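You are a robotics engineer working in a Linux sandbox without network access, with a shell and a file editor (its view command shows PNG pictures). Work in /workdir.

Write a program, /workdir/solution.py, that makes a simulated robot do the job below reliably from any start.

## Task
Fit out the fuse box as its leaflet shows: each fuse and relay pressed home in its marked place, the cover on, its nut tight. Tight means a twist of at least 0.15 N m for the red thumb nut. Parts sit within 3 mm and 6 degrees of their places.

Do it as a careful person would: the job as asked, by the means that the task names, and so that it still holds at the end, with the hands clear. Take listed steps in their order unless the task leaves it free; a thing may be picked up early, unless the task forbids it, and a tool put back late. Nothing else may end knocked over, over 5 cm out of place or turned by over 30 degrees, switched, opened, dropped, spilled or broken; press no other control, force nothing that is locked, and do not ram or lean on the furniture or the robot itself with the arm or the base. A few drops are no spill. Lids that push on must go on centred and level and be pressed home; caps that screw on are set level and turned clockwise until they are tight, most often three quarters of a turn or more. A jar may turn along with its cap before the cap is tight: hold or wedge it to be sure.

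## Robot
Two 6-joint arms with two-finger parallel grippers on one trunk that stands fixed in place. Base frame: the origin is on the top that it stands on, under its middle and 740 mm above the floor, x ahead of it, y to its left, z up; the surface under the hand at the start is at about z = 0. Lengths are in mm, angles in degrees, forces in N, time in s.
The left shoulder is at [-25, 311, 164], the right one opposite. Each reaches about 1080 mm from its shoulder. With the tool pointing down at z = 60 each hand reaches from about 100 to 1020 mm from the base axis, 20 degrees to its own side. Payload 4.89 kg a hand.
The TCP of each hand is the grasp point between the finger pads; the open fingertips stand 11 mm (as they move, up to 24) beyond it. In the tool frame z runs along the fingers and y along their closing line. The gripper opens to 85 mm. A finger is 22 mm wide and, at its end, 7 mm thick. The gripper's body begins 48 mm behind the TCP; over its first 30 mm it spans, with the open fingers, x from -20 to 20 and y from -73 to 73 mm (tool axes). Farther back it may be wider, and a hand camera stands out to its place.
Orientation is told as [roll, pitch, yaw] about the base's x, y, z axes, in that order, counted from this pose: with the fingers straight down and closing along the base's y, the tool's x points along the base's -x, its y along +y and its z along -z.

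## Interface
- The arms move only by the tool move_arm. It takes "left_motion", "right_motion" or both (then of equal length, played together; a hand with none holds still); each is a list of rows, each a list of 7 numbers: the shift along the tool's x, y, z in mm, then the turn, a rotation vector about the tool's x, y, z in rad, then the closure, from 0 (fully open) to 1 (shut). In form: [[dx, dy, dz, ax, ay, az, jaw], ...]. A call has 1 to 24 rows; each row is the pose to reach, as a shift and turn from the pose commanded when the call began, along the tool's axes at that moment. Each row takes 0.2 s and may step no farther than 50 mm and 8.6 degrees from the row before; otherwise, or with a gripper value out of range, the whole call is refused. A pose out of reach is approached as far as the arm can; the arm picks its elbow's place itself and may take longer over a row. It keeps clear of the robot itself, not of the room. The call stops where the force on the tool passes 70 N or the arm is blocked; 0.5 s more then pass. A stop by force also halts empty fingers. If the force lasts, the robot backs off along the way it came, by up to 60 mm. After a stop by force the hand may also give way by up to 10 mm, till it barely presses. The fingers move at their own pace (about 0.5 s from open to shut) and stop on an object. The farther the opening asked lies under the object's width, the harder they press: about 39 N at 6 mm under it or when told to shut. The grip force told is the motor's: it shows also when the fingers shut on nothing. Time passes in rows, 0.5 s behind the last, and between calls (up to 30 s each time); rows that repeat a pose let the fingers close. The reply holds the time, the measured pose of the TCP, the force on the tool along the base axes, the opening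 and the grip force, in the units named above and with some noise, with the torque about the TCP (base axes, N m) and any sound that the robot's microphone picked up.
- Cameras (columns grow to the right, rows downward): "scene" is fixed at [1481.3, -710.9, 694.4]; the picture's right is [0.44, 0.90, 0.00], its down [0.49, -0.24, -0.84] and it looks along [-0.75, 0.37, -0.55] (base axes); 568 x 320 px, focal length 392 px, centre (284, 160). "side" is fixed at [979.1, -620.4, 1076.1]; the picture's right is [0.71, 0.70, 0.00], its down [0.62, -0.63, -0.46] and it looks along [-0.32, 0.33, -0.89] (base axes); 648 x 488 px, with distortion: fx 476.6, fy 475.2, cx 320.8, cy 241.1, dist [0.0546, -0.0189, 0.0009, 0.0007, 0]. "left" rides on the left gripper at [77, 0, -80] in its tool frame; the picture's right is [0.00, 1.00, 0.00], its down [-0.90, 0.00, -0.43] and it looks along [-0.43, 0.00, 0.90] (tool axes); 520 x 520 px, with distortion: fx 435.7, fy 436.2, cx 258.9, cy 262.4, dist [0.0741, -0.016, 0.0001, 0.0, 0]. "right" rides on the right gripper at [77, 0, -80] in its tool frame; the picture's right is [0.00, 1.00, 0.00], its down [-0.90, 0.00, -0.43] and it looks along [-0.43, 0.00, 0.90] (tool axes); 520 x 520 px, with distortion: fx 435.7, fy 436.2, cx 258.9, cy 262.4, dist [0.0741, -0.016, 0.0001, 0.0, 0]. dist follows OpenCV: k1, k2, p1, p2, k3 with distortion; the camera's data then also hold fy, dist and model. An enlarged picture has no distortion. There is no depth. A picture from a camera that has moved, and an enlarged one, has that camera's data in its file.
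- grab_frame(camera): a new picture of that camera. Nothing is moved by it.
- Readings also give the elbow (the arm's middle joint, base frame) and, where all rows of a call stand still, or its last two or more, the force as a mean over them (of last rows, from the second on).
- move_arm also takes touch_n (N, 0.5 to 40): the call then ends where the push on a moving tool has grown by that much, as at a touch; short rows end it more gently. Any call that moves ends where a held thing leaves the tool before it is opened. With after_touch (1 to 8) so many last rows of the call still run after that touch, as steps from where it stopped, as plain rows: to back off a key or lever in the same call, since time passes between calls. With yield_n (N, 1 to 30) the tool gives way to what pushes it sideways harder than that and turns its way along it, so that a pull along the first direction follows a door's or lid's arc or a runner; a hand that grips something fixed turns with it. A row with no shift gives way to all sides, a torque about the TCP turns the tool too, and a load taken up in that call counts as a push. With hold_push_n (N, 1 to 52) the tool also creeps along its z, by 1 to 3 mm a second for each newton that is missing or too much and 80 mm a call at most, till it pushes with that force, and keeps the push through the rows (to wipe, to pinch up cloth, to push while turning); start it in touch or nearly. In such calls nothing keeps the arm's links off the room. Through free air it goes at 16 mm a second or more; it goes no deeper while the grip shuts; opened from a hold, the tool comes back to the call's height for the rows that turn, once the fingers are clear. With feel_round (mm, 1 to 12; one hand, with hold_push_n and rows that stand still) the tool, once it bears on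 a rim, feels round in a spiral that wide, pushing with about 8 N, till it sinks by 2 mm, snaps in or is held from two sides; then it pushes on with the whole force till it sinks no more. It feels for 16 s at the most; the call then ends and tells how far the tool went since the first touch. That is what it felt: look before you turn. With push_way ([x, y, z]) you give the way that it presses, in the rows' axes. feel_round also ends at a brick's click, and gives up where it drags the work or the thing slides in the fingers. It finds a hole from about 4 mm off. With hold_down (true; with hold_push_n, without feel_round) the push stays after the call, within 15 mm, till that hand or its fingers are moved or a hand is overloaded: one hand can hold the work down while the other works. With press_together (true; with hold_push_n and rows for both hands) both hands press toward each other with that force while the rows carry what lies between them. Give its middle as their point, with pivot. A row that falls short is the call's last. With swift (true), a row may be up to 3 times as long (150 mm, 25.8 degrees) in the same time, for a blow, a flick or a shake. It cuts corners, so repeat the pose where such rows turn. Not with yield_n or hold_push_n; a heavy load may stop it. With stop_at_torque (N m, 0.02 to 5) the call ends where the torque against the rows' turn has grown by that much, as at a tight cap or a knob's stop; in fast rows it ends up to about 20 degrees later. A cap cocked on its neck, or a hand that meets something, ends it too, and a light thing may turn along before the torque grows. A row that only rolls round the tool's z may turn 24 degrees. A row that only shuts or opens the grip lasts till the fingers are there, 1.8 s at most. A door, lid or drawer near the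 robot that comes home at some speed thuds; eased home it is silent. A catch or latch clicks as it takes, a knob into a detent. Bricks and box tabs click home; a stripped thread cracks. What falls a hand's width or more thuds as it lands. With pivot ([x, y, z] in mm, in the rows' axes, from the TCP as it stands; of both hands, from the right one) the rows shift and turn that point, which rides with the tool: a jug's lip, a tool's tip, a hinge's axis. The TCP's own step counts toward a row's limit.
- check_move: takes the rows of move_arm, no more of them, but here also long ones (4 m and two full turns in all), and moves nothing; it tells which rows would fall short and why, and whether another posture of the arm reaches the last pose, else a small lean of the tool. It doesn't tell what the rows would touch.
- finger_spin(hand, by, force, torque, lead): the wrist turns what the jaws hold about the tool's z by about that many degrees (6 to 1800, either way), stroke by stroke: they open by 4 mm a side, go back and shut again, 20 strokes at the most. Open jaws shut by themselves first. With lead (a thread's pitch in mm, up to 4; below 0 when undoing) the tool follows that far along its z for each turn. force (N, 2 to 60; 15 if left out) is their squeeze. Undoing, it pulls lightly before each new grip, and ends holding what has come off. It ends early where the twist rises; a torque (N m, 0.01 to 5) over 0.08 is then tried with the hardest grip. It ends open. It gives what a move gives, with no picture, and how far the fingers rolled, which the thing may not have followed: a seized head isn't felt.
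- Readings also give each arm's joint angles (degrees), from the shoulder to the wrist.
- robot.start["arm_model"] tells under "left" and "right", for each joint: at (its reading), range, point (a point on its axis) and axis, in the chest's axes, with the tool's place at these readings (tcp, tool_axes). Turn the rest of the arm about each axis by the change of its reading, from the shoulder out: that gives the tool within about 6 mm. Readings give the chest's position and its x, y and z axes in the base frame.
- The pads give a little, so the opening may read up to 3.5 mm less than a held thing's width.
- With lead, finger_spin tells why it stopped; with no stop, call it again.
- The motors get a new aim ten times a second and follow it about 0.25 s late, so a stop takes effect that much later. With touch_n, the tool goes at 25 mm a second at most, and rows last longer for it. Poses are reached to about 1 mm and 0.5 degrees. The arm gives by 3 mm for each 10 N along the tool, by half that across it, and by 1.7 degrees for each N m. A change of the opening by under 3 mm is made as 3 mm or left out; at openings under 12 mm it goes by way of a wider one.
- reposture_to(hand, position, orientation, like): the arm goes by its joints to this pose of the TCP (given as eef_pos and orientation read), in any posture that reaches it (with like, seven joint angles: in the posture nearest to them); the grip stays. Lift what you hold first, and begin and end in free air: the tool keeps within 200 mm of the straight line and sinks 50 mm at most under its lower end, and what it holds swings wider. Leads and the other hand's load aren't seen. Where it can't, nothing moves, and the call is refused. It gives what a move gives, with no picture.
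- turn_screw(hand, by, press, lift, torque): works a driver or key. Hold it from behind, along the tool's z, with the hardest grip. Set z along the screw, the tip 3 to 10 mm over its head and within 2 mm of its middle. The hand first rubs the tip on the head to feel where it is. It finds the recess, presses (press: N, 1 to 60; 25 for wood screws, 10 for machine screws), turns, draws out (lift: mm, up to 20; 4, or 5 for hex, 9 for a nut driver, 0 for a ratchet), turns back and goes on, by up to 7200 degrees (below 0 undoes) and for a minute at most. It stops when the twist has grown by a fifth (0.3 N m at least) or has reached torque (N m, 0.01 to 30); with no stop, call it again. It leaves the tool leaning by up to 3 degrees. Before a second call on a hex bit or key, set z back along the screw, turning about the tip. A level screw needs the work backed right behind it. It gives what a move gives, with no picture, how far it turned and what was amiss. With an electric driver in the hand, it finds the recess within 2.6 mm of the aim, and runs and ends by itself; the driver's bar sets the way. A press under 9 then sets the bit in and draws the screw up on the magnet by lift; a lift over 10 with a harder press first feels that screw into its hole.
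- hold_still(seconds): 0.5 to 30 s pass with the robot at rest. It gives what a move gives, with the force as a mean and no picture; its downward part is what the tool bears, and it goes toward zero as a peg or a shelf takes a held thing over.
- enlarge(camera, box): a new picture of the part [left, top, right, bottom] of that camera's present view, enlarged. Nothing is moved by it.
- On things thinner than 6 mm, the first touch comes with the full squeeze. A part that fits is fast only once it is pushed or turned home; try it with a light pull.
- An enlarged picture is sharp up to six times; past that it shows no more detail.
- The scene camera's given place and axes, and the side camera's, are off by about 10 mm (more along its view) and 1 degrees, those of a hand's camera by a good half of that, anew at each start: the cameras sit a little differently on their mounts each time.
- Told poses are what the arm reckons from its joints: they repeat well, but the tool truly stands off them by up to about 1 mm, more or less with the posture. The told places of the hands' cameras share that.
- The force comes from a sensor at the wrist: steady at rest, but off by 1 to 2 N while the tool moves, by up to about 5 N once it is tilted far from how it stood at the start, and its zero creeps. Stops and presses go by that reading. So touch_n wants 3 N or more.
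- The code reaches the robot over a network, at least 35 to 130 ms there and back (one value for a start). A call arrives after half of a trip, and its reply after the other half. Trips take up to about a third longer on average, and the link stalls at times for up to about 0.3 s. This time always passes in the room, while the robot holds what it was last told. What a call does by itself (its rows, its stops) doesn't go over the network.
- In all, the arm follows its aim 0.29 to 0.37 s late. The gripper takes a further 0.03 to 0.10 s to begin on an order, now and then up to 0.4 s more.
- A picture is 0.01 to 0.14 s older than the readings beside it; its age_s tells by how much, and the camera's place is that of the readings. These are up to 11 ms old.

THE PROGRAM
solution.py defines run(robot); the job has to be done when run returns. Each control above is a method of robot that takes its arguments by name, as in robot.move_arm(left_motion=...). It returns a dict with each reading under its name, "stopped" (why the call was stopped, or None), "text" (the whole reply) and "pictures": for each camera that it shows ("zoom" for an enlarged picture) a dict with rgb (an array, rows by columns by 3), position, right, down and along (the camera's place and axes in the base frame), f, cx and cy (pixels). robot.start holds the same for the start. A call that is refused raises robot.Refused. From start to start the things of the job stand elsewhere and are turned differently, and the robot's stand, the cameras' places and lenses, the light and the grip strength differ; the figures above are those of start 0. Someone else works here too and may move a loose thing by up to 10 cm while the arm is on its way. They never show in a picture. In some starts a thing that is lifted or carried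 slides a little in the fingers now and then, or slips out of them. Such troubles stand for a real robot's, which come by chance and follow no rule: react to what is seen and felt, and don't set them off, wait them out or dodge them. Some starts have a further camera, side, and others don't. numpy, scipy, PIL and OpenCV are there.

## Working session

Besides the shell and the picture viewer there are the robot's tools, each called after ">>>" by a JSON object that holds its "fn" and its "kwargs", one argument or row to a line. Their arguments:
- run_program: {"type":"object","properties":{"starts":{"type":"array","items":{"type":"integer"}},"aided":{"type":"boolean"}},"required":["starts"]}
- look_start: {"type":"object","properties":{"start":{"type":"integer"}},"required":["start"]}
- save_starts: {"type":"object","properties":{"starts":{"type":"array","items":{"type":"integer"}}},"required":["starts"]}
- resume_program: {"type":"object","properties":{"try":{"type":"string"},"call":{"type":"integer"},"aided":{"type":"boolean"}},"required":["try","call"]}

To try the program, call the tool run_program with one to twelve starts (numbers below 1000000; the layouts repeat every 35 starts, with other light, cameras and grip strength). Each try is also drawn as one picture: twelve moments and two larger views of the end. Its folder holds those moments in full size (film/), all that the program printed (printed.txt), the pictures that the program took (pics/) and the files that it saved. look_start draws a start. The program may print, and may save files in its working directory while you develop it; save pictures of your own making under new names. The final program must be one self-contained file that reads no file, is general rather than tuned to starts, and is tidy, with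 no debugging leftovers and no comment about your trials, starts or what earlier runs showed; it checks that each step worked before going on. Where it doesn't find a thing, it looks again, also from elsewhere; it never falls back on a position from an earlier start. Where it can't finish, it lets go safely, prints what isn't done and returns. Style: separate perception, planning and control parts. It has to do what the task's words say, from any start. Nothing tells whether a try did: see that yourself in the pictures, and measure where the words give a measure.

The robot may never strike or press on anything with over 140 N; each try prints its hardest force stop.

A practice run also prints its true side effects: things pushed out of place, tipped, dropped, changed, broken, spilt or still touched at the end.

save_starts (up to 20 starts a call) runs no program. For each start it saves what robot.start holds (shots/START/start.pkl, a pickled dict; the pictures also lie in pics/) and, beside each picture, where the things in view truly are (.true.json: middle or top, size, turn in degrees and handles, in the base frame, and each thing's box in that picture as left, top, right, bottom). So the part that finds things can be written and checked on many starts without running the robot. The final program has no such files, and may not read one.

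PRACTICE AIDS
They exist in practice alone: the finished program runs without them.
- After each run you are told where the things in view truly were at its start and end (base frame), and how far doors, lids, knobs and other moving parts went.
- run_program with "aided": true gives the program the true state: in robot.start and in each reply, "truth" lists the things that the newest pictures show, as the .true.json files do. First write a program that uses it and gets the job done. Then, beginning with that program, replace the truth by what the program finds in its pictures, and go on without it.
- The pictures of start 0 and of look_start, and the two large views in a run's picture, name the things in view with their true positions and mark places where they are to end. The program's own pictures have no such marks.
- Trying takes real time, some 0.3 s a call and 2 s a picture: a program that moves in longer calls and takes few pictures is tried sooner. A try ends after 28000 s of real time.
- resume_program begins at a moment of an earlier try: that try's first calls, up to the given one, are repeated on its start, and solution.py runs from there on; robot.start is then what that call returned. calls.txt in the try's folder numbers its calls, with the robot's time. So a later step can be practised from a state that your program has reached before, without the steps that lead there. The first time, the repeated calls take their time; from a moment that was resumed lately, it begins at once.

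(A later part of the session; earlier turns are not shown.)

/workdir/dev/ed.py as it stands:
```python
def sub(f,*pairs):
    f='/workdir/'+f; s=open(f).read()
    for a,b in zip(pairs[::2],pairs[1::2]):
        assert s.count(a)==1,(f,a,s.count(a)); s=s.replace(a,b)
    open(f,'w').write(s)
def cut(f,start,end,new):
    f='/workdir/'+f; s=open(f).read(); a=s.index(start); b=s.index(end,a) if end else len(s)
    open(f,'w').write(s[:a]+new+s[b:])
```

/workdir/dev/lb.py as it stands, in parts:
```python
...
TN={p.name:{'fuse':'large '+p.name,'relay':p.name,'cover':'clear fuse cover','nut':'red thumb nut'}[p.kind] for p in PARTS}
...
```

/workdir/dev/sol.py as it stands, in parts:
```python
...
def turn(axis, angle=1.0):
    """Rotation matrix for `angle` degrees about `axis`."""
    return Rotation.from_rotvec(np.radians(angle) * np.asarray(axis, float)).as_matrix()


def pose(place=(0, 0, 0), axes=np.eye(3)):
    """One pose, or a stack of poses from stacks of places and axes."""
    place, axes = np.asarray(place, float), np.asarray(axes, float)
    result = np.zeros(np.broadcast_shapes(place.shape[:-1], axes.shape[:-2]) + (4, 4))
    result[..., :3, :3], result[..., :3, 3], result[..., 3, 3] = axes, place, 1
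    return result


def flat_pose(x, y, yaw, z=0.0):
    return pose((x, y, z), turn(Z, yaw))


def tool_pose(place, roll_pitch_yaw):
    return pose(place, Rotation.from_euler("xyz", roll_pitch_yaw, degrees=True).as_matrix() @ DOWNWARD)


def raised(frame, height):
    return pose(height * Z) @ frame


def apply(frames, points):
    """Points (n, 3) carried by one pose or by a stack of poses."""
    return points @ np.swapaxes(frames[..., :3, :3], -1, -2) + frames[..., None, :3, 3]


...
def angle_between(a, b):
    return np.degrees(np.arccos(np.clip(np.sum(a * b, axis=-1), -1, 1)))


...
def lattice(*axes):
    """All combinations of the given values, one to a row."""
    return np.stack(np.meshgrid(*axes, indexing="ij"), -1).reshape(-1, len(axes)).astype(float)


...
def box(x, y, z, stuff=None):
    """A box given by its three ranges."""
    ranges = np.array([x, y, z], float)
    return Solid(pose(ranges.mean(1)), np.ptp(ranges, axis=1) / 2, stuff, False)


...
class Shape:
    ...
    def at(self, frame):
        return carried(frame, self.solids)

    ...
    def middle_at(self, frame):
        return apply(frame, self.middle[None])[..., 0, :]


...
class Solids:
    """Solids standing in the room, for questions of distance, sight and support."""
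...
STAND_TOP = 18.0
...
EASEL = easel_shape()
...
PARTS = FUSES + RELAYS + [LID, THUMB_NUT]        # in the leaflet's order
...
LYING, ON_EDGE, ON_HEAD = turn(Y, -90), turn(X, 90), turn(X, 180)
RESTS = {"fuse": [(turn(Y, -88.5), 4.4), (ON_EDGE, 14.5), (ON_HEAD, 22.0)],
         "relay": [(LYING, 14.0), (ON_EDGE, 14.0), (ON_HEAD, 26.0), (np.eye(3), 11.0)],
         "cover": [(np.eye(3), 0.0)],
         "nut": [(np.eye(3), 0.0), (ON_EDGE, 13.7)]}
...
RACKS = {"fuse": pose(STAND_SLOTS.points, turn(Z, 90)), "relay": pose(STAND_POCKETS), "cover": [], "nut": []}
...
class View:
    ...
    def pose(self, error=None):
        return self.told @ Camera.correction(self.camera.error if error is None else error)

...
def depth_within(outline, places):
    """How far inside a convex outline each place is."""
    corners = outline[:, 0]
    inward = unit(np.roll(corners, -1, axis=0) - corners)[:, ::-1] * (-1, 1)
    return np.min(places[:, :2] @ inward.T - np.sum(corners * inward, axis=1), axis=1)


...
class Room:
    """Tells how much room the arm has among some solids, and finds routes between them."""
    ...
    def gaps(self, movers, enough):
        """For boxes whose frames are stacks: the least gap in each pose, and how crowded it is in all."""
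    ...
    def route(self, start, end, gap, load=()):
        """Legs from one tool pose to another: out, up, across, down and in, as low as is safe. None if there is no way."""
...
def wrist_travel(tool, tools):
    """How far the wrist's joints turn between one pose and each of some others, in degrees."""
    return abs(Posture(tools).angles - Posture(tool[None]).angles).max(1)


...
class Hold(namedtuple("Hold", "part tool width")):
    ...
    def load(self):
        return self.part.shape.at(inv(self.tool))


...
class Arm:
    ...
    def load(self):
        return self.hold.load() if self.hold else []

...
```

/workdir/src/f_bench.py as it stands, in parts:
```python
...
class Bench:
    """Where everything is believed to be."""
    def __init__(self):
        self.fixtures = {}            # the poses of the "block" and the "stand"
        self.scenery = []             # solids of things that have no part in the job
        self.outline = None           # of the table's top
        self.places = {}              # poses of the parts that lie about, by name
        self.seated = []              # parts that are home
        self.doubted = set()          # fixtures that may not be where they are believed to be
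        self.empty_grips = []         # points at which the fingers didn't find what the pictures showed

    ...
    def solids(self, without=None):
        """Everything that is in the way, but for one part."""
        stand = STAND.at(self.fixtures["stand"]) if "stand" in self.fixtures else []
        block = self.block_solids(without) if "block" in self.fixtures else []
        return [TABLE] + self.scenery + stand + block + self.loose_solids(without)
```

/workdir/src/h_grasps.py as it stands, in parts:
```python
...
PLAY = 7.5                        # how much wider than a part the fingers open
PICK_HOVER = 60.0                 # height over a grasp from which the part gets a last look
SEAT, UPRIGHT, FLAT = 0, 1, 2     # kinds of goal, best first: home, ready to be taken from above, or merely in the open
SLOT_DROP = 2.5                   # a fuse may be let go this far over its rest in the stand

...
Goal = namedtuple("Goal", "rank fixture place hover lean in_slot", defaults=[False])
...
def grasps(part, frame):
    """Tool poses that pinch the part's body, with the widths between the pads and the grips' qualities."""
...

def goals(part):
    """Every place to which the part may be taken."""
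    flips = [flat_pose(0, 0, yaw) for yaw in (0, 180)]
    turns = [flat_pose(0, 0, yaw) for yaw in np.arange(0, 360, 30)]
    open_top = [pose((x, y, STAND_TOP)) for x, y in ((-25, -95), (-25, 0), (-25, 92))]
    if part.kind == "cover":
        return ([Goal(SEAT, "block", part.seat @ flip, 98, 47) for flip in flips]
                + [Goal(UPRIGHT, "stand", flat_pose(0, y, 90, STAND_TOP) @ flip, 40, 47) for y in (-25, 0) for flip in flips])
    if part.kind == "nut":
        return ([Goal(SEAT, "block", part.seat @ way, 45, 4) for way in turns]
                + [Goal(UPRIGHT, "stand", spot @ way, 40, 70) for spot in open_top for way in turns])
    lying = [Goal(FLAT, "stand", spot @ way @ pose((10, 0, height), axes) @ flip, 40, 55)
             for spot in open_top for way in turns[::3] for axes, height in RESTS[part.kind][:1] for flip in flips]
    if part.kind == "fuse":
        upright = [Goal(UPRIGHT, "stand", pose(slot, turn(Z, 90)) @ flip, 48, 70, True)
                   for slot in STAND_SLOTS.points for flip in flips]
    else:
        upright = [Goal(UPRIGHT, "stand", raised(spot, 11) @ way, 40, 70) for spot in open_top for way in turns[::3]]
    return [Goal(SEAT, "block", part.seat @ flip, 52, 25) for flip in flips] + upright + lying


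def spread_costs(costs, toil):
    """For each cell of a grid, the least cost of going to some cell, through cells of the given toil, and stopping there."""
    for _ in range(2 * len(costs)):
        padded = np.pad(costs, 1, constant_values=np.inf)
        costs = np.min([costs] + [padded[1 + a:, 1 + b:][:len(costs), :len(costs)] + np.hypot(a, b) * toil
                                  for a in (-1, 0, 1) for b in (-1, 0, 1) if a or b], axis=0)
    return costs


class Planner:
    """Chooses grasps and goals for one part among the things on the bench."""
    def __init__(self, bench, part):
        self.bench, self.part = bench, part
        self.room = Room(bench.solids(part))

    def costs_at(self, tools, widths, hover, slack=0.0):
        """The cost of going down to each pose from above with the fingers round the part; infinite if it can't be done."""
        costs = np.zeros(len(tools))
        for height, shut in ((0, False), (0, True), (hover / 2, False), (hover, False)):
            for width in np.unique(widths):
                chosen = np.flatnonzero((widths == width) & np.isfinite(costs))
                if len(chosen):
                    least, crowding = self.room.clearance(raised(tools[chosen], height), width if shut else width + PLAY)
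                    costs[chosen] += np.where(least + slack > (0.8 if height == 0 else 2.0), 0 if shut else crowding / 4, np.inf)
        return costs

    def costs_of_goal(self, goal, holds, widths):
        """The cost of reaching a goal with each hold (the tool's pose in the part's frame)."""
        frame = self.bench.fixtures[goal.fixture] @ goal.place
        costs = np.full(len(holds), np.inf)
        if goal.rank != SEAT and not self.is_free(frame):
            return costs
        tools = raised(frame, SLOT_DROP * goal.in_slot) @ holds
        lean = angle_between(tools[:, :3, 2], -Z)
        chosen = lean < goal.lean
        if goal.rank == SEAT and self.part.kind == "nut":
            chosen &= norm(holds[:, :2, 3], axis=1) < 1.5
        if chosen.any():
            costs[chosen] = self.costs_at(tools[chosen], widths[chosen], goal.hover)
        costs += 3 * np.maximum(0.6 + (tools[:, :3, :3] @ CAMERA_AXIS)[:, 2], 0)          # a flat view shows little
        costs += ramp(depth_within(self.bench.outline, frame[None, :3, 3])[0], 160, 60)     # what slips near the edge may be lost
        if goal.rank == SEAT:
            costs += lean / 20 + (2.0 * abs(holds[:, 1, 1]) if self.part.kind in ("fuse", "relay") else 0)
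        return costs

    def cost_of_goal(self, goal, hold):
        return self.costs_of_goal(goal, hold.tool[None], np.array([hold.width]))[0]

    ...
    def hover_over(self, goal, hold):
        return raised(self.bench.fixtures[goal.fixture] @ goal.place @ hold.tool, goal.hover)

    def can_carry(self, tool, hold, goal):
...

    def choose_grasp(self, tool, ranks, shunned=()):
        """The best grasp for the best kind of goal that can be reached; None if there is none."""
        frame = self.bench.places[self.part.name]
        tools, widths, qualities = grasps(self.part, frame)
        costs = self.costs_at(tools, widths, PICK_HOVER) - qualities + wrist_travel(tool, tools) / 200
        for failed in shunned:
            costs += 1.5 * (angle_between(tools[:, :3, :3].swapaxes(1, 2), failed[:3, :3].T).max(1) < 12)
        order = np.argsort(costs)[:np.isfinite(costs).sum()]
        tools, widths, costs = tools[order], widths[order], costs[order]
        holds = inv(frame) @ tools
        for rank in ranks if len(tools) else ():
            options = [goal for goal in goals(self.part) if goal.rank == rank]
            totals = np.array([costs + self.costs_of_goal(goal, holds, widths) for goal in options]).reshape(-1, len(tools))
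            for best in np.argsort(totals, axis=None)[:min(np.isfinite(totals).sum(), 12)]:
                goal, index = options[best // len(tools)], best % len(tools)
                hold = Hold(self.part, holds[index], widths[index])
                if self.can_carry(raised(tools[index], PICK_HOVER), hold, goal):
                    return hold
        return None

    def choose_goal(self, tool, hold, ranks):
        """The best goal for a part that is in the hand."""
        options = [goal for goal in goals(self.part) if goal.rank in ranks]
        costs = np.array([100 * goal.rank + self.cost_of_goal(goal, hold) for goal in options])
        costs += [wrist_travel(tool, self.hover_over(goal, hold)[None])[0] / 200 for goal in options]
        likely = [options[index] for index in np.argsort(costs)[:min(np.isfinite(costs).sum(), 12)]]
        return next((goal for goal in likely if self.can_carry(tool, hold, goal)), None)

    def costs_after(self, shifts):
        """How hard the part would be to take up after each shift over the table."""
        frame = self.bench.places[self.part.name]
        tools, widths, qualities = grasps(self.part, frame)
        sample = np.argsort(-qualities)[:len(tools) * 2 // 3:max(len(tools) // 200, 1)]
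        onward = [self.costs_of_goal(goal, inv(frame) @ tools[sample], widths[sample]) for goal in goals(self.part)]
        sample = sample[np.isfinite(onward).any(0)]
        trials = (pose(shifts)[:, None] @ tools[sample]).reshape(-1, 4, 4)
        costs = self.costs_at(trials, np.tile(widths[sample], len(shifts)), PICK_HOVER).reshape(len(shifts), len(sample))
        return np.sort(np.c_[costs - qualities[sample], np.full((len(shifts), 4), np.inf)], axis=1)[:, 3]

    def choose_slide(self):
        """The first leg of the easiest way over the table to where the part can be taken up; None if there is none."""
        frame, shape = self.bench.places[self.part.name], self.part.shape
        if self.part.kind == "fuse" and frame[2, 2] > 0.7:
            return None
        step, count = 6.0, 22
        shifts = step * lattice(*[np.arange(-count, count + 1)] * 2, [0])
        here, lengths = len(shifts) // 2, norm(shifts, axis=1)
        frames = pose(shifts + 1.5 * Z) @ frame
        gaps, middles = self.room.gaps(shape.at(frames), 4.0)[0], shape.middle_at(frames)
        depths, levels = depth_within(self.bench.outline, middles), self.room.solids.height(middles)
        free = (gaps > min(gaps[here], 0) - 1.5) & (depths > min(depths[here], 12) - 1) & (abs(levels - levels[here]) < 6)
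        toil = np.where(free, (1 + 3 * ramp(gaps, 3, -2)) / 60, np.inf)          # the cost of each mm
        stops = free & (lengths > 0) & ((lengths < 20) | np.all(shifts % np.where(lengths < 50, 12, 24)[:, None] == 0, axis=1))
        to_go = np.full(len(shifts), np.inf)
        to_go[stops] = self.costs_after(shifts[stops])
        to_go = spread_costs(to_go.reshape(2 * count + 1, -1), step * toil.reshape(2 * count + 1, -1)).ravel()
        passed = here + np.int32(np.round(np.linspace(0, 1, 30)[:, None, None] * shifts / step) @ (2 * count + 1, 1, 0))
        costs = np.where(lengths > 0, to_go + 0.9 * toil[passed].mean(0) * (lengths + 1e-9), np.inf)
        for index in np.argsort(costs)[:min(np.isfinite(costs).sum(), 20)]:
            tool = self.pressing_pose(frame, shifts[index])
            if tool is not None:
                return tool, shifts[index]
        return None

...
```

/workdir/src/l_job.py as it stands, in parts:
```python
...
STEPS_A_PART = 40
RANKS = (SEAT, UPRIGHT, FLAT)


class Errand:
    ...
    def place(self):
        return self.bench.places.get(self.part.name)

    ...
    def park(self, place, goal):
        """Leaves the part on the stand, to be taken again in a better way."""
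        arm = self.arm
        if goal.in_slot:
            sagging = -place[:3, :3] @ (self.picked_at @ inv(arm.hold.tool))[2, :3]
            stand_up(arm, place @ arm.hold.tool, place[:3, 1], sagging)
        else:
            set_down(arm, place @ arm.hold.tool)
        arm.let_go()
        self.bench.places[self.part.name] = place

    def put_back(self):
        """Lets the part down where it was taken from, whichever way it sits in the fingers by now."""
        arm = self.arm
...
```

```bash
cd /workdir && ls -t dev | head -60; grep -l "true.json" dev/*.py; ls shots/0; python3 -c "
import json,glob
T={}
for f in glob.glob('shots/12/pics/*.true.json')+glob.glob('shots/12/*.true.json'):
    d=json.load(open(f)); d=d if isinstance(d,list) else d.get('things',d)
    for t in d: T[t['name']]=t
for k,t in T.items(): print(k,{a:b for a,b in t.items() if a in('centre','yaw','size','tilt')})
" | cut -c1-150 | head -50
```

```text
r11.py
sol.py
r10.py
r6.py
r9.py
r8.py
wrap.py
drops.py
r7.py
tr.sh
lb.py
r5.py
r4.py
r3.py
r2.py
r1.py
ed.py
q10.py
src_v1
e11.py
q9.py
e10.py
fing.pkl
q8.py
q7.py
q6.py
q5.py
q1.py
q4.py
colours.pkl
q3.py
q2.py
p1.py
p3.py
e9.py
p2.py
t6.py
t5.py
t1.py
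t4.py
col.pkl
t2.py
t3.py
e8.py
k0.py
e7.py
e6.py
lib1.py
m3.py
e5.py
m2.py
e4.py
m1.py
e3.py
cal0.pkl
ba1.py
cv0.py
e2.py
e1.py
lib0.py
dev/p1.py
pics
start.pkl
fuse block {'centre': [815.0, -421.0, 47.0], 'size': [250.0, 150.0, 93.0], 'yaw': 163.0, 'tilt': 0}
clear fuse cover {'centre': [1038.0, -333.0, 34.0], 'size': [184.0, 96.0, 67.0], 'yaw': 89.0, 'tilt': 0}
large yellow fuse {'centre': [858.0, -259.0, 4.0], 'size': [10.0, 29.0, 34.0], 'yaw': 161.0, 'tilt': 88}
large green fuse {'centre': [526.0, -257.0, 4.0], 'size': [10.0, 29.0, 34.0], 'yaw': -92.0, 'tilt': 88}
large orange fuse {'centre': [621.0, -205.0, 4.0], 'size': [10.0, 29.0, 34.0], 'yaw': 2.0, 'tilt': 88}
large red fuse {'centre': [785.0, -268.0, 4.0], 'size': [10.0, 29.0, 34.0], 'yaw': -57.0, 'tilt': 88}
large blue fuse {'centre': [502.0, -488.0, 4.0], 'size': [10.0, 29.0, 34.0], 'yaw': 3.0, 'tilt': 88}
large white fuse {'centre': [774.0, -231.0, 4.0], 'size': [10.0, 29.0, 34.0], 'yaw': -54.0, 'tilt': 88}
black relay {'centre': [656.0, -220.0, 14.0], 'size': [28.0, 28.0, 37.0], 'yaw': 112.0, 'tilt': 90}
grey relay {'centre': [473.0, -371.0, 14.0], 'size': [28.0, 28.0, 37.0], 'yaw': -6.0, 'tilt': 90}
red thumb nut {'centre': [988.0, -456.0, 8.0], 'size': [28.0, 28.0, 15.0], 'yaw': 175.0, 'tilt': 0}
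model boat leaflet {'centre': [469.0, -20.0, 133.0], 'size': [420.0, 193.0, 265.0], 'yaw': -90.0, 'tilt': 0}
fuse box leaflet {'centre': [820.0, -81.0, 133.0], 'size': [420.0, 193.0, 265.0], 'yaw': 0.0, 'tilt': 0}
diesel filter leaflet {'centre': [840.0, 131.0, 133.0], 'size': [420.0, 193.0, 265.0], 'yaw': 180.0, 'tilt': 0}
model water can {'centre': [275.0, -453.0, 25.0], 'size': [21.0, 21.0, 34.0], 'yaw': -90.0, 'tilt': 0}
fuse stand {'centre': [598.0, -365.0, 9.0], 'size': [110.0, 244.0, 18.0], 'yaw': 0.0, 'tilt': 0}
```

```bash
cd /workdir && cat dev/p1.py; cat src/a_geometry.py | sed -n 1,90p
```

```text
import sys; sys.path.insert(0,'/workdir/dev')
from sol import *
import json,glob,time
np.set_printoptions(suppress=True,precision=1,linewidth=200)
TN={p.name:{'fuse':'large '+p.name,'relay':p.name,'cover':'clear fuse cover','nut':'red thumb nut'}[p.kind] for p in PARTS}
def truth(s):
    T={}
    for f in glob.glob(f'/workdir/shots/{s}/pics/*.true.json'):
        for t in json.load(open(f))['things']: T[t['name']]=t
    return T
def frame_of(p,t):
    c=np.array(t['centre'],float); h={'fuse':5,'relay':7.5,'nut':7.5,'cover':33.5}[p.kind]
    R=turn(Z,t['yaw'])@(LYING if t['tilt']>30 else np.eye(3))
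    if t['tilt']>30 and p.kind=='fuse':
        if c[2]>6: R=turn(Z,t['yaw'])@turn(X,ROLL)@LYING
        else: c[2]=4.6
    return pose(c-h*R[:,2],R)
ROLL=18
def bench_of(s):
    T=truth(s); b=Bench(); t=T['fuse block']; b.fixtures['block']=flat_pose(*t['centre'][:2],t['yaw'])
    bo=np.array(T['model boat leaflet']['centre'][:2]); d=bo-(519,30)
    b.fixtures['stand']=flat_pose(*(d+(648,-315)),0)
    b.scenery=EASEL.at(flat_pose(*bo,-90))+EASEL.at(flat_pose(*(d+(870,-31)),0))+[box((220+d[0],355+d[0]),(-440+d[1],-210+d[1]),(0,60))]
    b.outline=cv2.convexHull(np.float32(lattice([0,1110+d[0]],[-490+d[1],400])))
    for p in PARTS:
        if TN[p.name] in T: b.places[p.name]=frame_of(p,T[TN[p.name]])
        else: print('missing',s,p.name)
    return b
if __name__=='__main__':
  for s in [int(a) for a in sys.argv[1:]] or range(35):
    b=bench_of(s); tool=tool_pose((700,-400,300),(0,0,0)); out=[]; t0=time.time()
    for p in PARTS:
        if p.name not in b.places: continue
        txt=p.name[:3]+':'
        for k in range(5):
            pl=Planner(b,p); r=pl.choose_grasp(tool,[SEAT,UPRIGHT,FLAT])
            if r is None:
                d=pl.choose_slide()
                if d is None: txt+='FAIL%s'%b.places[p.name][:3,3]; break
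                txt+='D%d/%d'%(norm(d[1]),angle_between(d[0][:3,2],-Z)); b.places[p.name]=pose(d[1])@b.places[p.name]
                if pl.room.route(tool,raised(d[0],PICK_HOVER),0) is None: txt+='NOROUTE'
                tool=pose(d[1])@raised(d[0],PICK_HOVER); continue
            H,w=r; G=b.places[p.name]@H; goal=pl.choose_goal(raised(G,PICK_HOVER),r,[0,1,2])
            if pl.room.route(tool,raised(G,PICK_HOVER),w+PLAY) is None: txt+='NOROUTE'
            txt+='%s%d'%('SUF'[goal.rank],angle_between(G[:3,2],-Z))+('c' if G[2,0]<-.05 else '')+('/%d'%(goal.place[1,3]) if goal.rank==1 and p.kind=='fuse' and goal.place[1,3]!=-100 else '')
            tool=pl.hover_over(goal,H); b.places[p.name]=b.fixtures[goal.fixture]@goal.place
            if goal.rank==SEAT: break
        del b.places[p.name]; b.seated.append(p); out+=[txt]*any(k in txt for k in ('D','FAIL','NO','FF'))
    print(s,'%.0fs'%(time.time()-t0),' '.join(out),flush=True)
"""Fits out a fuse box: six fuses, two relays, the cover and its thumb nut.

The right arm does the work and its hand camera does the looking. Parts that
lie flat are stood up on the wooden stand, taken again from above and pressed
home. Every step starts from a fresh look, so a part that was moved, slid or
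dropped is simply dealt with where it is now.

Sections: geometry, shapes, perception, planning, control, the job.
Lengths are in mm, angles in degrees, and poses are 4 x 4 matrices.
"""
import itertools
from collections import namedtuple
from functools import lru_cache

import cv2
import numpy as np
from numpy.linalg import inv, norm
from scipy.optimize import least_squares
from scipy.spatial import cKDTree
from scipy.spatial.transform import Rotation

# ======================================================================
# Geometry
# ======================================================================

X, Y, Z = np.eye(3)
DOWNWARD = np.diag([-1.0, 1.0, -1.0])     # the tool's axes at roll = pitch = yaw = 0


def unit(vector):
    return vector / norm(vector, axis=-1, keepdims=True)


def turn(axis, angle=1.0):
    """Rotation matrix for `angle` degrees about `axis`."""
    return Rotation.from_rotvec(np.radians(angle) * np.asarray(axis, float)).as_matrix()


def pose(place=(0, 0, 0), axes=np.eye(3)):
    """One pose, or a stack of poses from stacks of places and axes."""
    place, axes = np.asarray(place, float), np.asarray(axes, float)
    result = np.zeros(np.broadcast_shapes(place.shape[:-1], axes.shape[:-2]) + (4, 4))
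    result[..., :3, :3], result[..., :3, 3], result[..., 3, 3] = axes, place, 1
    return result


def flat_pose(x, y, yaw, z=0.0):
    return pose((x, y, z), turn(Z, yaw))


def tool_pose(place, roll_pitch_yaw):
    return pose(place, Rotation.from_euler("xyz", roll_pitch_yaw, degrees=True).as_matrix() @ DOWNWARD)


def raised(frame, height):
    return pose(height * Z) @ frame


def apply(frames, points):
    """Points (n, 3) carried by one pose or by a stack of poses."""
    return points @ np.swapaxes(frames[..., :3, :3], -1, -2) + frames[..., None, :3, 3]


def yaw_of(frame):
    return np.degrees(np.arctan2(frame[1, 0], frame[0, 0]))


def angle_between(a, b):
    return np.degrees(np.arccos(np.clip(np.sum(a * b, axis=-1), -1, 1)))


def difference(first, second):
    """Distance and angle between two poses."""
    rotation = Rotation.from_matrix(first[:3, :3].T @ second[:3, :3])
    return norm(first[:3, 3] - second[:3, 3]), np.degrees(rotation.magnitude())


def lattice(*axes):
    """All combinations of the given values, one to a row."""
    return np.stack(np.meshgrid(*axes, indexing="ij"), -1).reshape(-1, len(axes)).astype(float)


def spread(low, high, step):
    """Evenly spaced values from low to high, at most `step` apart."""
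    return np.linspace(low, high, int(np.ceil((high - low) / step - 1e-9)) + 1)


def piecewise(function, items, size):
    """Applies a function to a long array a piece at a time, to spare memory."""
    return np.concatenate([function(items[at:at + size]) for at in range(0, max(len(items), 1), size)])
```

```bash
cd /workdir && cp -r src dev/src_v2 && python3 - <<'E'
exec(open('dev/ed.py').read())
cut('src/h_grasps.py','def goals(part):','def spread_costs','''def goals(part, rank):
    """The places of one rank to which the part may be taken. Each also serves after a half turn about the part's axis."""
    turns = [flat_pose(0, 0, yaw) for yaw in np.arange(0, 360, 30 if part.kind == "nut" else 90)]
    open_top = [pose((x, y, STAND_TOP)) for x, y in ((-25, -95), (-25, 0), (-25, 92))]
    if rank == SEAT:
        hover, lean = {"cover": (98, 47), "nut": (45, 4)}.get(part.kind, (52, 25))
        return [Goal(SEAT, "block", part.seat @ way, hover, lean) for way in turns[:6 if part.kind == "nut" else 1]]
    if rank == FLAT:
        return [Goal(FLAT, "stand", spot @ way @ pose((10, 0, height), axes), 40, 55)
                for spot in open_top for way in turns for axes, height in RESTS[part.kind][:part.kind in ("fuse", "relay")]]
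    if part.kind == "fuse":
        return [Goal(UPRIGHT, "stand", place, 48, 70, True) for place in RACKS["fuse"]]
    if part.kind == "cover":
        return [Goal(UPRIGHT, "stand", flat_pose(0, y, 90, STAND_TOP), 40, 47) for y in (-25, 0)]
    height = 11 if part.kind == "relay" else 0
    return [Goal(UPRIGHT, "stand", raised(spot, height) @ way, 40, 70) for spot in open_top for way in turns[:len(turns) // 2]]


''')
sub('src/h_grasps.py',
'''        self.room = Room(bench.solids(part))

''','''        self.room = Room(bench.solids(part))
        self.options = lru_cache()(self.options)

    def frame_of(self, goal):
        return self.bench.fixtures[goal.fixture] @ goal.place

    def options(self, rank):
        """The goals of one rank that lead on to a better one, each with the cost of doing so. Fresh ones are preferred."""
        plain = goals(self.part, rank)
        onward = np.zeros(len(plain))
        if plain and rank != SEAT:
            frames = np.array([self.frame_of(goal) for goal in plain])
            onward = np.minimum(self.costs_from(frames, range(rank)), 12 if rank == UPRIGHT else np.inf) / 2
            onward += sum(norm(frames[:, :3, 3] - point, axis=1) < 5 for point in self.bench.stopovers[self.part.name])
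        return [(goal._replace(place=goal.place @ flat_pose(0, 0, yaw)), cost)
                for goal, cost in zip(plain, onward) if np.isfinite(cost) for yaw in (0, 180)]

''',
'''        frame = self.bench.fixtures[goal.fixture] @ goal.place
        costs = np.full''','''        frame = self.frame_of(goal)
        costs = np.full''',
'''        return raised(self.bench.fixtures[goal.fixture] @ goal.place @ hold.tool, goal.hover)''',
'''        return raised(self.frame_of(goal) @ hold.tool, goal.hover)''',
'''            options = [goal for goal in goals(self.part) if goal.rank == rank]
            totals = np.array([costs + self.costs_of_goal(goal, holds, widths) for goal in options]).reshape(-1, len(tools))
''','''            options = self.options(rank)
            totals = np.array([costs + self.costs_of_goal(goal, holds, widths) + onward for goal, onward in options])
''',
'''options[best // len(tools)], best''','''options[best // len(tools)][0], best''',
'''self.costs_after(shifts[stops])''','''self.costs_from(pose(shifts[stops]) @ frame, RANKS)''',
'''SLOT_DROP = 2.5 ''','''RANKS = (SEAT, UPRIGHT, FLAT)
SLOT_DROP = 2.5 ''')
cut('src/h_grasps.py','    def choose_goal(','    def choose_slide','''    def choose_goal(self, tool, hold, ranks):
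        """The best goal for a part that is in the hand; None if there is none."""
        for options in map(self.options, ranks):
            costs = np.array([self.cost_of_goal(goal, hold) + wrist_travel(tool, self.hover_over(goal, hold)[None])[0] / 200 + onward
                              for goal, onward in options])
            for index in np.argsort(costs)[:min(np.isfinite(costs).sum(), 12)]:
                if self.can_carry(tool, hold, options[index][0]):
                    return options[index][0]
        return None

    def costs_from(self, frames, ranks):
        """How hard the part would be to take to a goal of these ranks from each of some poses, in all of which it rests alike."""
        tools, widths, qualities = grasps(self.part, frames[0])
        holds, onward = inv(frames[0]) @ tools, np.full(len(tools), np.inf)
        for rank in ranks:
            for goal, cost in self.options(rank):
                onward = np.minimum(onward, self.costs_of_goal(goal, holds, widths) + cost + rank - qualities)
        usable = np.argsort(onward)[:np.isfinite(onward).sum()]
        sample = usable[::len(usable) // 150 + 1]
        trials = (frames[:, None] @ holds[sample]).reshape(-1, 4, 4)
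        costs = self.costs_at(trials, np.tile(widths[sample], len(frames)), PICK_HOVER).reshape(len(frames), len(sample))
        return np.sort(np.c_[costs + onward[sample], np.full((len(frames), 4), np.inf)], axis=1)[:, 3]

''')
sub('src/l_job.py','RANKS = (SEAT, UPRIGHT, FLAT)\n','',
'''        self.bench.places[self.part.name] = place

    def put_back''','''        self.bench.places[self.part.name] = place
        self.bench.stopovers[self.part.name].append(place[:3, 3])

    def put_back''')
sub('src/f_bench.py','''        self.empty_grips = []''','''        self.stopovers = {part.name: [] for part in PARTS}      # points at which each part has been put down
        self.empty_grips = []''')
E
cat > dev/p4.py <<'E'
exec(open('/workdir/dev/lb.py').read())
import json,glob
def truth(s):
    T={}
    for f in glob.glob(f'/workdir/shots/{s}/pics/*.true.json'):
        for t in json.load(open(f))['things']: T[t['name']]=t
    return T
def frame_of(p,t):
    c=np.array(t['centre'],float); h={'fuse':5,'relay':7.5,'nut':7.5,'cover':33.5}[p.kind]
    R=turn(Z,t['yaw'])@(LYING if t['tilt']>30 else np.eye(3))
    if t['tilt']>30 and p.kind=='fuse':
        if c[2]>6: R=turn(Z,t['yaw'])@turn(X,18)@LYING
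        else: c[2]=4.6
    return pose(c-h*R[:,2],R)
def true_bench(s):
    T=truth(s); b=Bench(); t=T['fuse block']; b.fixtures['block']=flat_pose(*t['centre'][:2],t['yaw'])
    bo=np.array(T['model boat leaflet']['centre'][:2]); d=bo-(519,30)
    b.fixtures['stand']=flat_pose(*(d+(648,-315)),0)
    b.scenery=EASEL.at(flat_pose(*bo,-90))+EASEL.at(flat_pose(*(d+(870,-31)),0))+[box((220+d[0],355+d[0]),(-440+d[1],-210+d[1]),(0,60))]
    b.outline=cv2.convexHull(np.float32(lattice([0,1140+d[0]],[-490+d[1],400])))
    for p in PARTS:
        if TN[p.name] in T: b.places[p.name]=frame_of(p,T[TN[p.name]])
    return b
def errand(b,p,tool):
    txt=''
    for k in range(8):
        pl=Planner(b,p); r=pl.choose_grasp(tool,RANKS)
        if r is None:
            d=pl.choose_slide()
            if d is None: txt+='FAIL%s'%p.shape.middle_at(b.places[p.name]).round(); break
            txt+='D%d '%(norm(d[1])); 
            if pl.room.route(tool,raised(d[0],PICK_HOVER),0) is None: txt+='NOROUTE'
            b.places[p.name]=pose(d[1])@b.places[p.name]
            tool=pose(d[1])@raised(d[0],PICK_HOVER); continue
        G=b.places[p.name]@r.tool
        if pl.room.route(tool,raised(G,PICK_HOVER),r.width+PLAY) is None: txt+='NOROUTE'
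        del b.places[p.name]; pl=Planner(b,p); goal=pl.choose_goal(raised(G,PICK_HOVER),r,RANKS)
        if goal is None: txt+='NOGOAL'; break
        txt+='%s%d '%('SUF'[goal.rank],angle_between(G[:3,2],-Z))
        tool=pl.hover_over(goal,r); b.places[p.name]=pl.frame_of(goal); b.stopovers[p.name].append(b.places[p.name][:3,3])
        if goal.rank==SEAT: break
    else: txt+='LOOP'
    b.places.pop(p.name,None); return txt,tool
if __name__=='__main__':
  for s in [int(a) for a in sys.argv[1:]] or range(35):
    b=true_bench(s); tool=tool_pose((700,-400,300),(0,0,0)); out=[]; t0=time.time(); n=0
    for p in PARTS:
        if p.name in b.places:
            txt,tool=errand(b,p,tool); n+=len(txt.split())
            out+=[p.name[:3]+':'+txt]*any(k in txt for k in ('D','F','NO','LOOP'))
        b.seated.append(p)
    print(s,'%.0fs'%(time.time()-t0),n,' '.join(out),flush=True)
E
(python3 dev/p4.py $(seq 0 2 34) > /tmp/a.txt & python3 dev/p4.py $(seq 1 2 33) > /tmp/b.txt; wait) 2>&1 | tail -5; cat /tmp/a.txt /tmp/b.txt | sort -n
```

```text
0 40s 22 gre:D18 U22 S0  bla:D6 F45 U29 S0 
1 26s 19 yel:F29 U22 S0 
2 25s 19 red:D12 U22 S0 
3 36s 21 yel:D18 U22 S0  gre:F14 U22 S0 
4 28s 20 yel:F0 U22 S0  whi:F14 U22 S0 
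5 35s 22 yel:D8 U37 S0  ora:F0 U29 S0  blu:F0 U44 S0 
6 32s 22 yel:F19 U22 S0  ora:D12 F22 U22 S0  whi:F0 U22 S0 
7 33s 21 yel:F0 U22 S0  blu:F0 U22 S0 
8 26s 20 gre:F29 U22 S0  red:F0 U22 S0 
9 27s 20 red:F0 U22 S0  whi:D18 U22 S0 
10 26s 20 yel:F22 U22 S0  whi:F14 U22 S0 
11 29s 20 gre:F14 U22 S0 
12 43s 25 yel:F0 U22 S0  gre:D33 F37 U22 S0  ora:F22 U22 S0  red:F0 U22 S0  whi:F0 U22 S0 
13 31s 20 yel:D18 U29 S0 
14 28s 21 yel:F14 U22 S0  blu:F14 U22 S0 
15 21s 18 
16 28s 20 ora:F0 U22 S0  whi:F0 U22 S0 
17 31s 22 ora:D18 F14 U29 S0  red:F0 U29 S0 
18 25s 19 yel:D36 U22 S0 
19 28s 21 ora:F29 U44 S0  blu:F0 U22 S0 
20 25s 19 gre:D18 U29 S0 
21 28s 21 blu:D26 U22 S0  whi:F14 U22 S7  gre:F22 U45 S0 
22 28s 21 gre:F7 U29 S0  ora:D18 U22 S0  whi:F14 U22 S0 
23 27s 21 yel:F0 U22 S0  red:F14 U22 S0  blu:D18 U22 S0 
24 29s 22 yel:F22 U22 S0  blu:F7 U22 S0  whi:F0 U22 S0 
25 32s 20 gre:F45 U22 S0 
26 28s 20 whi:F0 U22 S0 
27 25s 19 red:F19 U22 S0 
28 21s 18 
29 35s 21 blu:D13 U22 S0  gre:F22 U29 S0 
30 24s 21 red:D72 F7 U22 S0  blu:F45 U22 S0 
31 31s 23 yel:F0 U22 S0  ora:D56 D86 U29 S0  red:F22 U22 S0  bla:F0 U29 S0 
32 19s 18 
33 33s 23 yel:D12 U22 S0  gre:F22 U29 S0  ora:D12 U29 S0  red:F0 U29 S0  blu:F0 U29 S0 
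34 23s 20 ora:F22 U22 S0  whi:F0 U22 S0 
```

```bash
cd /workdir && cat > dev/p5.py <<'E'
src=open('/workdir/dev/p4.py').read().split("if __name__")[0]; exec(src)
rng=np.random.default_rng(int(sys.argv[1])); N=int(sys.argv[2]); bad=[]; n=0
kinds=sys.argv[3].split(',') if len(sys.argv)>3 else None
while n<N:
    s=rng.integers(35); b=true_bench(s); i=rng.integers(10); p=PARTS[i]
    if kinds and p.kind not in kinds: continue
    start=b.places.get(p.name)
    if start is None: continue
    for q in PARTS[:i+1]: b.places.pop(q.name,None)
    b.seated=list(PARTS[:i])
    slot=(b.fixtures['stand']@pose((26,-20,0)))[:3,3]; seat=(b.fixtures['block']@p.seat)[:3,3]
    a,c=[(start[:3,3],slot),(slot,seat)][rng.integers(2)] if p.kind in('fuse','relay') else (start[:3,3],seat)
    for k in range(30):
        xy=(a+np.clip(rng.uniform(-.3,1.3),0,1)*(c-a))[:2]+rng.normal(0,18,2)
        S=Solids(b.solids()[1:]); level=S.height(xy[None])[0]
        r=rng.integers(len(RESTS[p.kind])) if rng.random()<.6 else 0; axes,h=RESTS[p.kind][r]
        F=flat_pose(*xy,rng.uniform(0,360))@pose((*-(axes@p.shape.middle)[:2],level+h),axes)
        ring=np.c_[xy+lattice([-5,5],[-5,5]),np.zeros(4)]
        if level<82 and np.ptp(S.height(ring))<1 and Room(b.solids()[1:]).gaps(p.shape.at(raised(F,1)[None]),5.)[0][0]>0.1 and depth_within(b.outline,ring).min()>5: break
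    else: continue
    n+=1; b.places[p.name]=F; t0=time.time()
    txt,_=errand(b,p,tool_pose((700,-400,300),(0,0,0)))
    if any(k in txt for k in('FAIL','NO','LOOP')) or len(txt.split())>4:
        print(n,s,p.name,'rest',r,'level %.0f'%level,'blk',apply(inv(b.fixtures['block']),np.r_[xy,0][None])[0,:2].round(),'std',apply(inv(b.fixtures['stand']),np.r_[xy,0][None])[0,:2].round(),'z',F[:3,2].round(1),txt,flush=True)
        bad.append((s,i,F))
pickle.dump(bad,open('/tmp/bad%s.pkl'%sys.argv[1],'wb'))
E
(timeout 560 python3 dev/p5.py 1 110 > /tmp/a.txt & timeout 560 python3 dev/p5.py 2 110 > /tmp/b.txt; wait) 2>&1 | tail -5; cat /tmp/a.txt /tmp/b.txt
```

```text
11 25 thumb nut rest 1 level 0 blk [ 132. -230.] std [ 349. -136.] z [-0.5  0.8  0. ] FAIL[ 997. -451.   14.]
15 25 thumb nut rest 1 level 0 blk [  81. -191.] std [298. -96.] z [ 0.4 -0.9  0. ] FAIL[ 946. -411.   14.]
49 12 thumb nut rest 1 level 0 blk [-171.   -1.] std [ 381. -105.] z [-0.2 -1.   0. ] FAIL[ 979. -470.   14.]
57 6 orange fuse rest 1 level 0 blk [-183.   84.] std [ 29. 164.] z [-0.2  1.   0. ] FAIL[ 677. -151.   15.]
63 9 thumb nut rest 1 level 0 blk [  29. -162.] std [247. -90.] z [-0.5  0.9  0. ] FAIL[ 895. -405.   14.]
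65 16 thumb nut rest 1 level 0 blk [ -52. -101.] std [159. -20.] z [-0.2  1.   0. ] FAIL[ 757. -385.   14.]
81 11 thumb nut rest 1 level 0 blk [ 150. -194.] std [ 368. -120.] z [-0.1  1.   0. ] FAIL[1016. -435.   14.]
12 13 thumb nut rest 1 level 0 blk [ 115. -127.] std [324. -31.] z [-0.3 -1.   0. ] FAIL[ 972. -396.   14.]
42 5 thumb nut rest 1 level 0 blk [203. 144.] std [ 439. -139.] z [-0.6  0.8  0. ] FAIL[1087. -454.   14.]
49 22 thumb nut rest 1 level 0 blk [  35. -206.] std [ 247. -126.] z [1. 0. 0.] FAIL[ 895. -441.   14.]
66 1 thumb nut rest 1 level 70 blk [61. 14.] std [270. 109.] z [-0.9  0.4  0. ] FAIL[ 918. -206.   84.]
67 4 thumb nut rest 1 level 0 blk [  32. -192.] std [ 244. -112.] z [-0.9 -0.4  0. ] FAIL[ 892. -427.   14.]
76 17 white fuse rest 1 level 15 blk [-94. -58.] std [126.  25.] z [0.4 0.9 0. ] FAIL[ 774. -290.   30.]
```

```bash
cd /workdir && cat dev/drops.py; python3 dev/drops.py 02 | cut -c1-210 | tail -40
```

```text
import glob,re,sys
for f in sorted(glob.glob('/workdir/runs/%s*/trace.txt'%sys.argv[1])):
    L=open(f).read().split('\n'); carries=sum(l.startswith(' goal') for l in L); n=0
    for i,l in enumerate(L):
        if 'SETBACK it slipped' in l:
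            n+=1
            part=[x for x in L[:i] if x.startswith('==')][-1][3:]
            g=[x for x in L[:i] if x.startswith(' grasp')][-1]
            j=max(k for k in range(i) if L[k].startswith(' grasp'))
            slid=[re.sub(r'\s+',' ',x)[:62] for x in L[j:i] if 'SLID' in x]
            stop=re.search(r'\[[^\]]*\] \[[^\]]*\]',L[i-1].split('}')[-1])
            nxt=[x for x in L[i:] if x.startswith('  found '+part)]
            print(f.split('/')[-2][:12],part[:9],re.search(r'lean \d+',g).group(0),'stop',stop and stop.group(0),'->',nxt and re.sub(r'\s+',' ',nxt[0][8+len(part):]).replace('err','e')[:90],'|',slid[:-1])
    print('   ',f.split('/')[-2],'carries',carries,'drops',n,'slides',sum('SLID' in l for l in L)-n)
    020_start0 carries 17 drops 0 slides 2
020_start1 yellow fu lean 23 stop [673.7, -357.3, 86.6] [-0.5, 65.9, -90.3] ->  1.43 [ 845.3 -333.9 4.7] e [ 0.6 -1.8 0.5] yaw 0.2 tilt 88.5/88 | []
020_start1 white fus lean 0 stop [845.4, -273.5, 113.0] [0.5, -0.1, 62.7] ->  1.45 [ 773.7 -311. 9.7] e [-2.1 -0.1 0.4] yaw 118.3 tilt 96.4/96 | []
020_start1 black rel lean 30 stop [641.0, -307.2, 95.1] [-5.3, 57.8, -4.3] ->  1.30 [ 730.2 -383.9 18.4] e [ 0.9 -0.7 0.3] yaw -179.6 tilt 110.4/111 | []
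020_start1 black rel lean 0 stop [729.7, -250.5, 130.1] [-0.3, 0.0, -89.7] ->  0.64 [ 667.4 -289.6 39.1] e [-5.1 -2.7 2.4] yaw 27.6 tilt 92.8/0 | []
    020_start1 carries 25 drops 4 slides 2
    020_start2 carries 0 drops 0 slides 0
    021_start2 carries 17 drops 0 slides 1
    021_start3 carries 17 drops 0 slides 2
    021_start4 carries 19 drops 0 slides 0
022_start10 yellow fu lean 23 stop [650.5, -338.6, 94.6] [46.4, 9.3, -0.8] ->  1.49 [ 640.2 -262.4 22.7] e [1.3 1.2 0.5] yaw 0.3 tilt 88.5/88 | []
022_start10 white fus lean 23 stop [661.0, -346.3, 91.6] [45.1, 35.6, -24.4] ->  1.60 [ 603.2 -246.2 22.7] e [2.2 0.3 0.5] yaw 175.9 tilt 88.5/87 | []
022_start10 grey rela lean 0 stop [657.5, -300.3, 150.7] [-0.2, -0.5, -89.5] ->  1.22 [ 681.6 -320.1 32. ] e [-2.2 -4.3 -5. ] yaw 88.5 tilt 90.0/180 | []
022_start10 thumb nut lean 0 stop [844.4, -318.4, 115.3] [-0.4, -0.3, -33.6] ->  1.64 [ 845. -348.2 12.6] e [-1. 0.8 3.6] yaw 18.3 tilt 2.5/0 | []
    022_start10 carries 37 drops 4 slides 3
    022_start5 carries 21 drops 0 slides 2
    022_start6 carries 17 drops 0 slides 0
    022_start7 carries 18 drops 0 slides 0
022_start8 green fus lean 23 stop [674.1, -406.5, 56.4] [0.0, 66.1, -89.9] ->  1.12 [ 682.8 -380.5 29. ] e [0.8 0.5 0. ] yaw 1.2 tilt 0.0/0 | []
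022_start8 green fus lean 0 stop [682.3, -380.4, 88.4] [0.0, 0.0, -177.2] ->  1.21 [ 682.5 -380.6 29. ] e [0.5 0.4 0. ] yaw -1.0 tilt 0.0/0 | []
022_start8 grey rela lean 38 stop [628.3, -362.1, 88.8] [0.0, 37.6, -89.0] ->  1.49 [ 641.7 -315.9 32. ] e [0.1 0.1 0. ] yaw -17.1 tilt 90.0/90 | []
    022_start8 carries 20 drops 3 slides 1
    022_start9 carries 20 drops 0 slides 3
023_start10 white fus lean 0 stop [622.4, -221.1, 85.0] [-0.1, -0.2, 89.8] ->  1.33 [ 623.6 -238.8 22.7] e [0.6 0.2 0.5] yaw -0.1 tilt 88.5/88 | []
    023_start10 carries 33 drops 1 slides 1
    023_start11 carries 20 drops 0 slides 1
023_start12 green fus lean 8 stop [572.2, -275.8, 67.7] [0.0, 7.4, -89.9] ->  1.53 [ 571.5 -273.7 22.7] e [-0.5 -2.7 0.5] yaw -0.1 tilt 88.5/88 | []
023_start12 green fus lean 8 stop [572.4, -276.0, 85.7] [0.1, 7.5, -90.1] ->  1.48 [ 611.7 -271.9 22.7] e [-0.4 -2.9 0.5] yaw 179.6 tilt 88.5/88 | []
023_start12 red fuse lean 0 stop [573.0, -367.0, 52.4] [-0.3, -0.1, -90.1] ->  1.57 [ 573.4 -363.8 22.7] e [ 0.5 -2.8 0.5] yaw -0.3 tilt 88.5/88 | []
023_start12 red fuse lean 0 stop [573.3, -363.7, 59.1] [-0.2, 0.0, -89.2] ->  1.56 [ 573. -363.5 22.7] e [ 0.1 -2.5 0.5] yaw -0.2 tilt 88.5/88 | []
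023_start12 red fuse lean 0 stop [572.7, -366.9, 66.5] [0.1, 0.1, -90.3] ->  1.53 [ 572.7 -380.9 22.7] e [-0.3 -2.9 0.5] yaw 0.1 tilt 88.5/88 | []
023_start12 green fus lean 7 stop [573.4, -276.2, 105.1] [0.0, 7.6, -89.9] ->  1.62 [ 601.7 -328.2 22.7] e [-0.5 -2.7 0.5] yaw 179.6 tilt 88.5/88 | []
    023_start12 carries 105 drops 6 slides 4
    023_start13 carries 19 drops 0 slides 0
    023_start14 carries 55 drops 0 slides 0
    023_start6 carries 23 drops 0 slides 0
```

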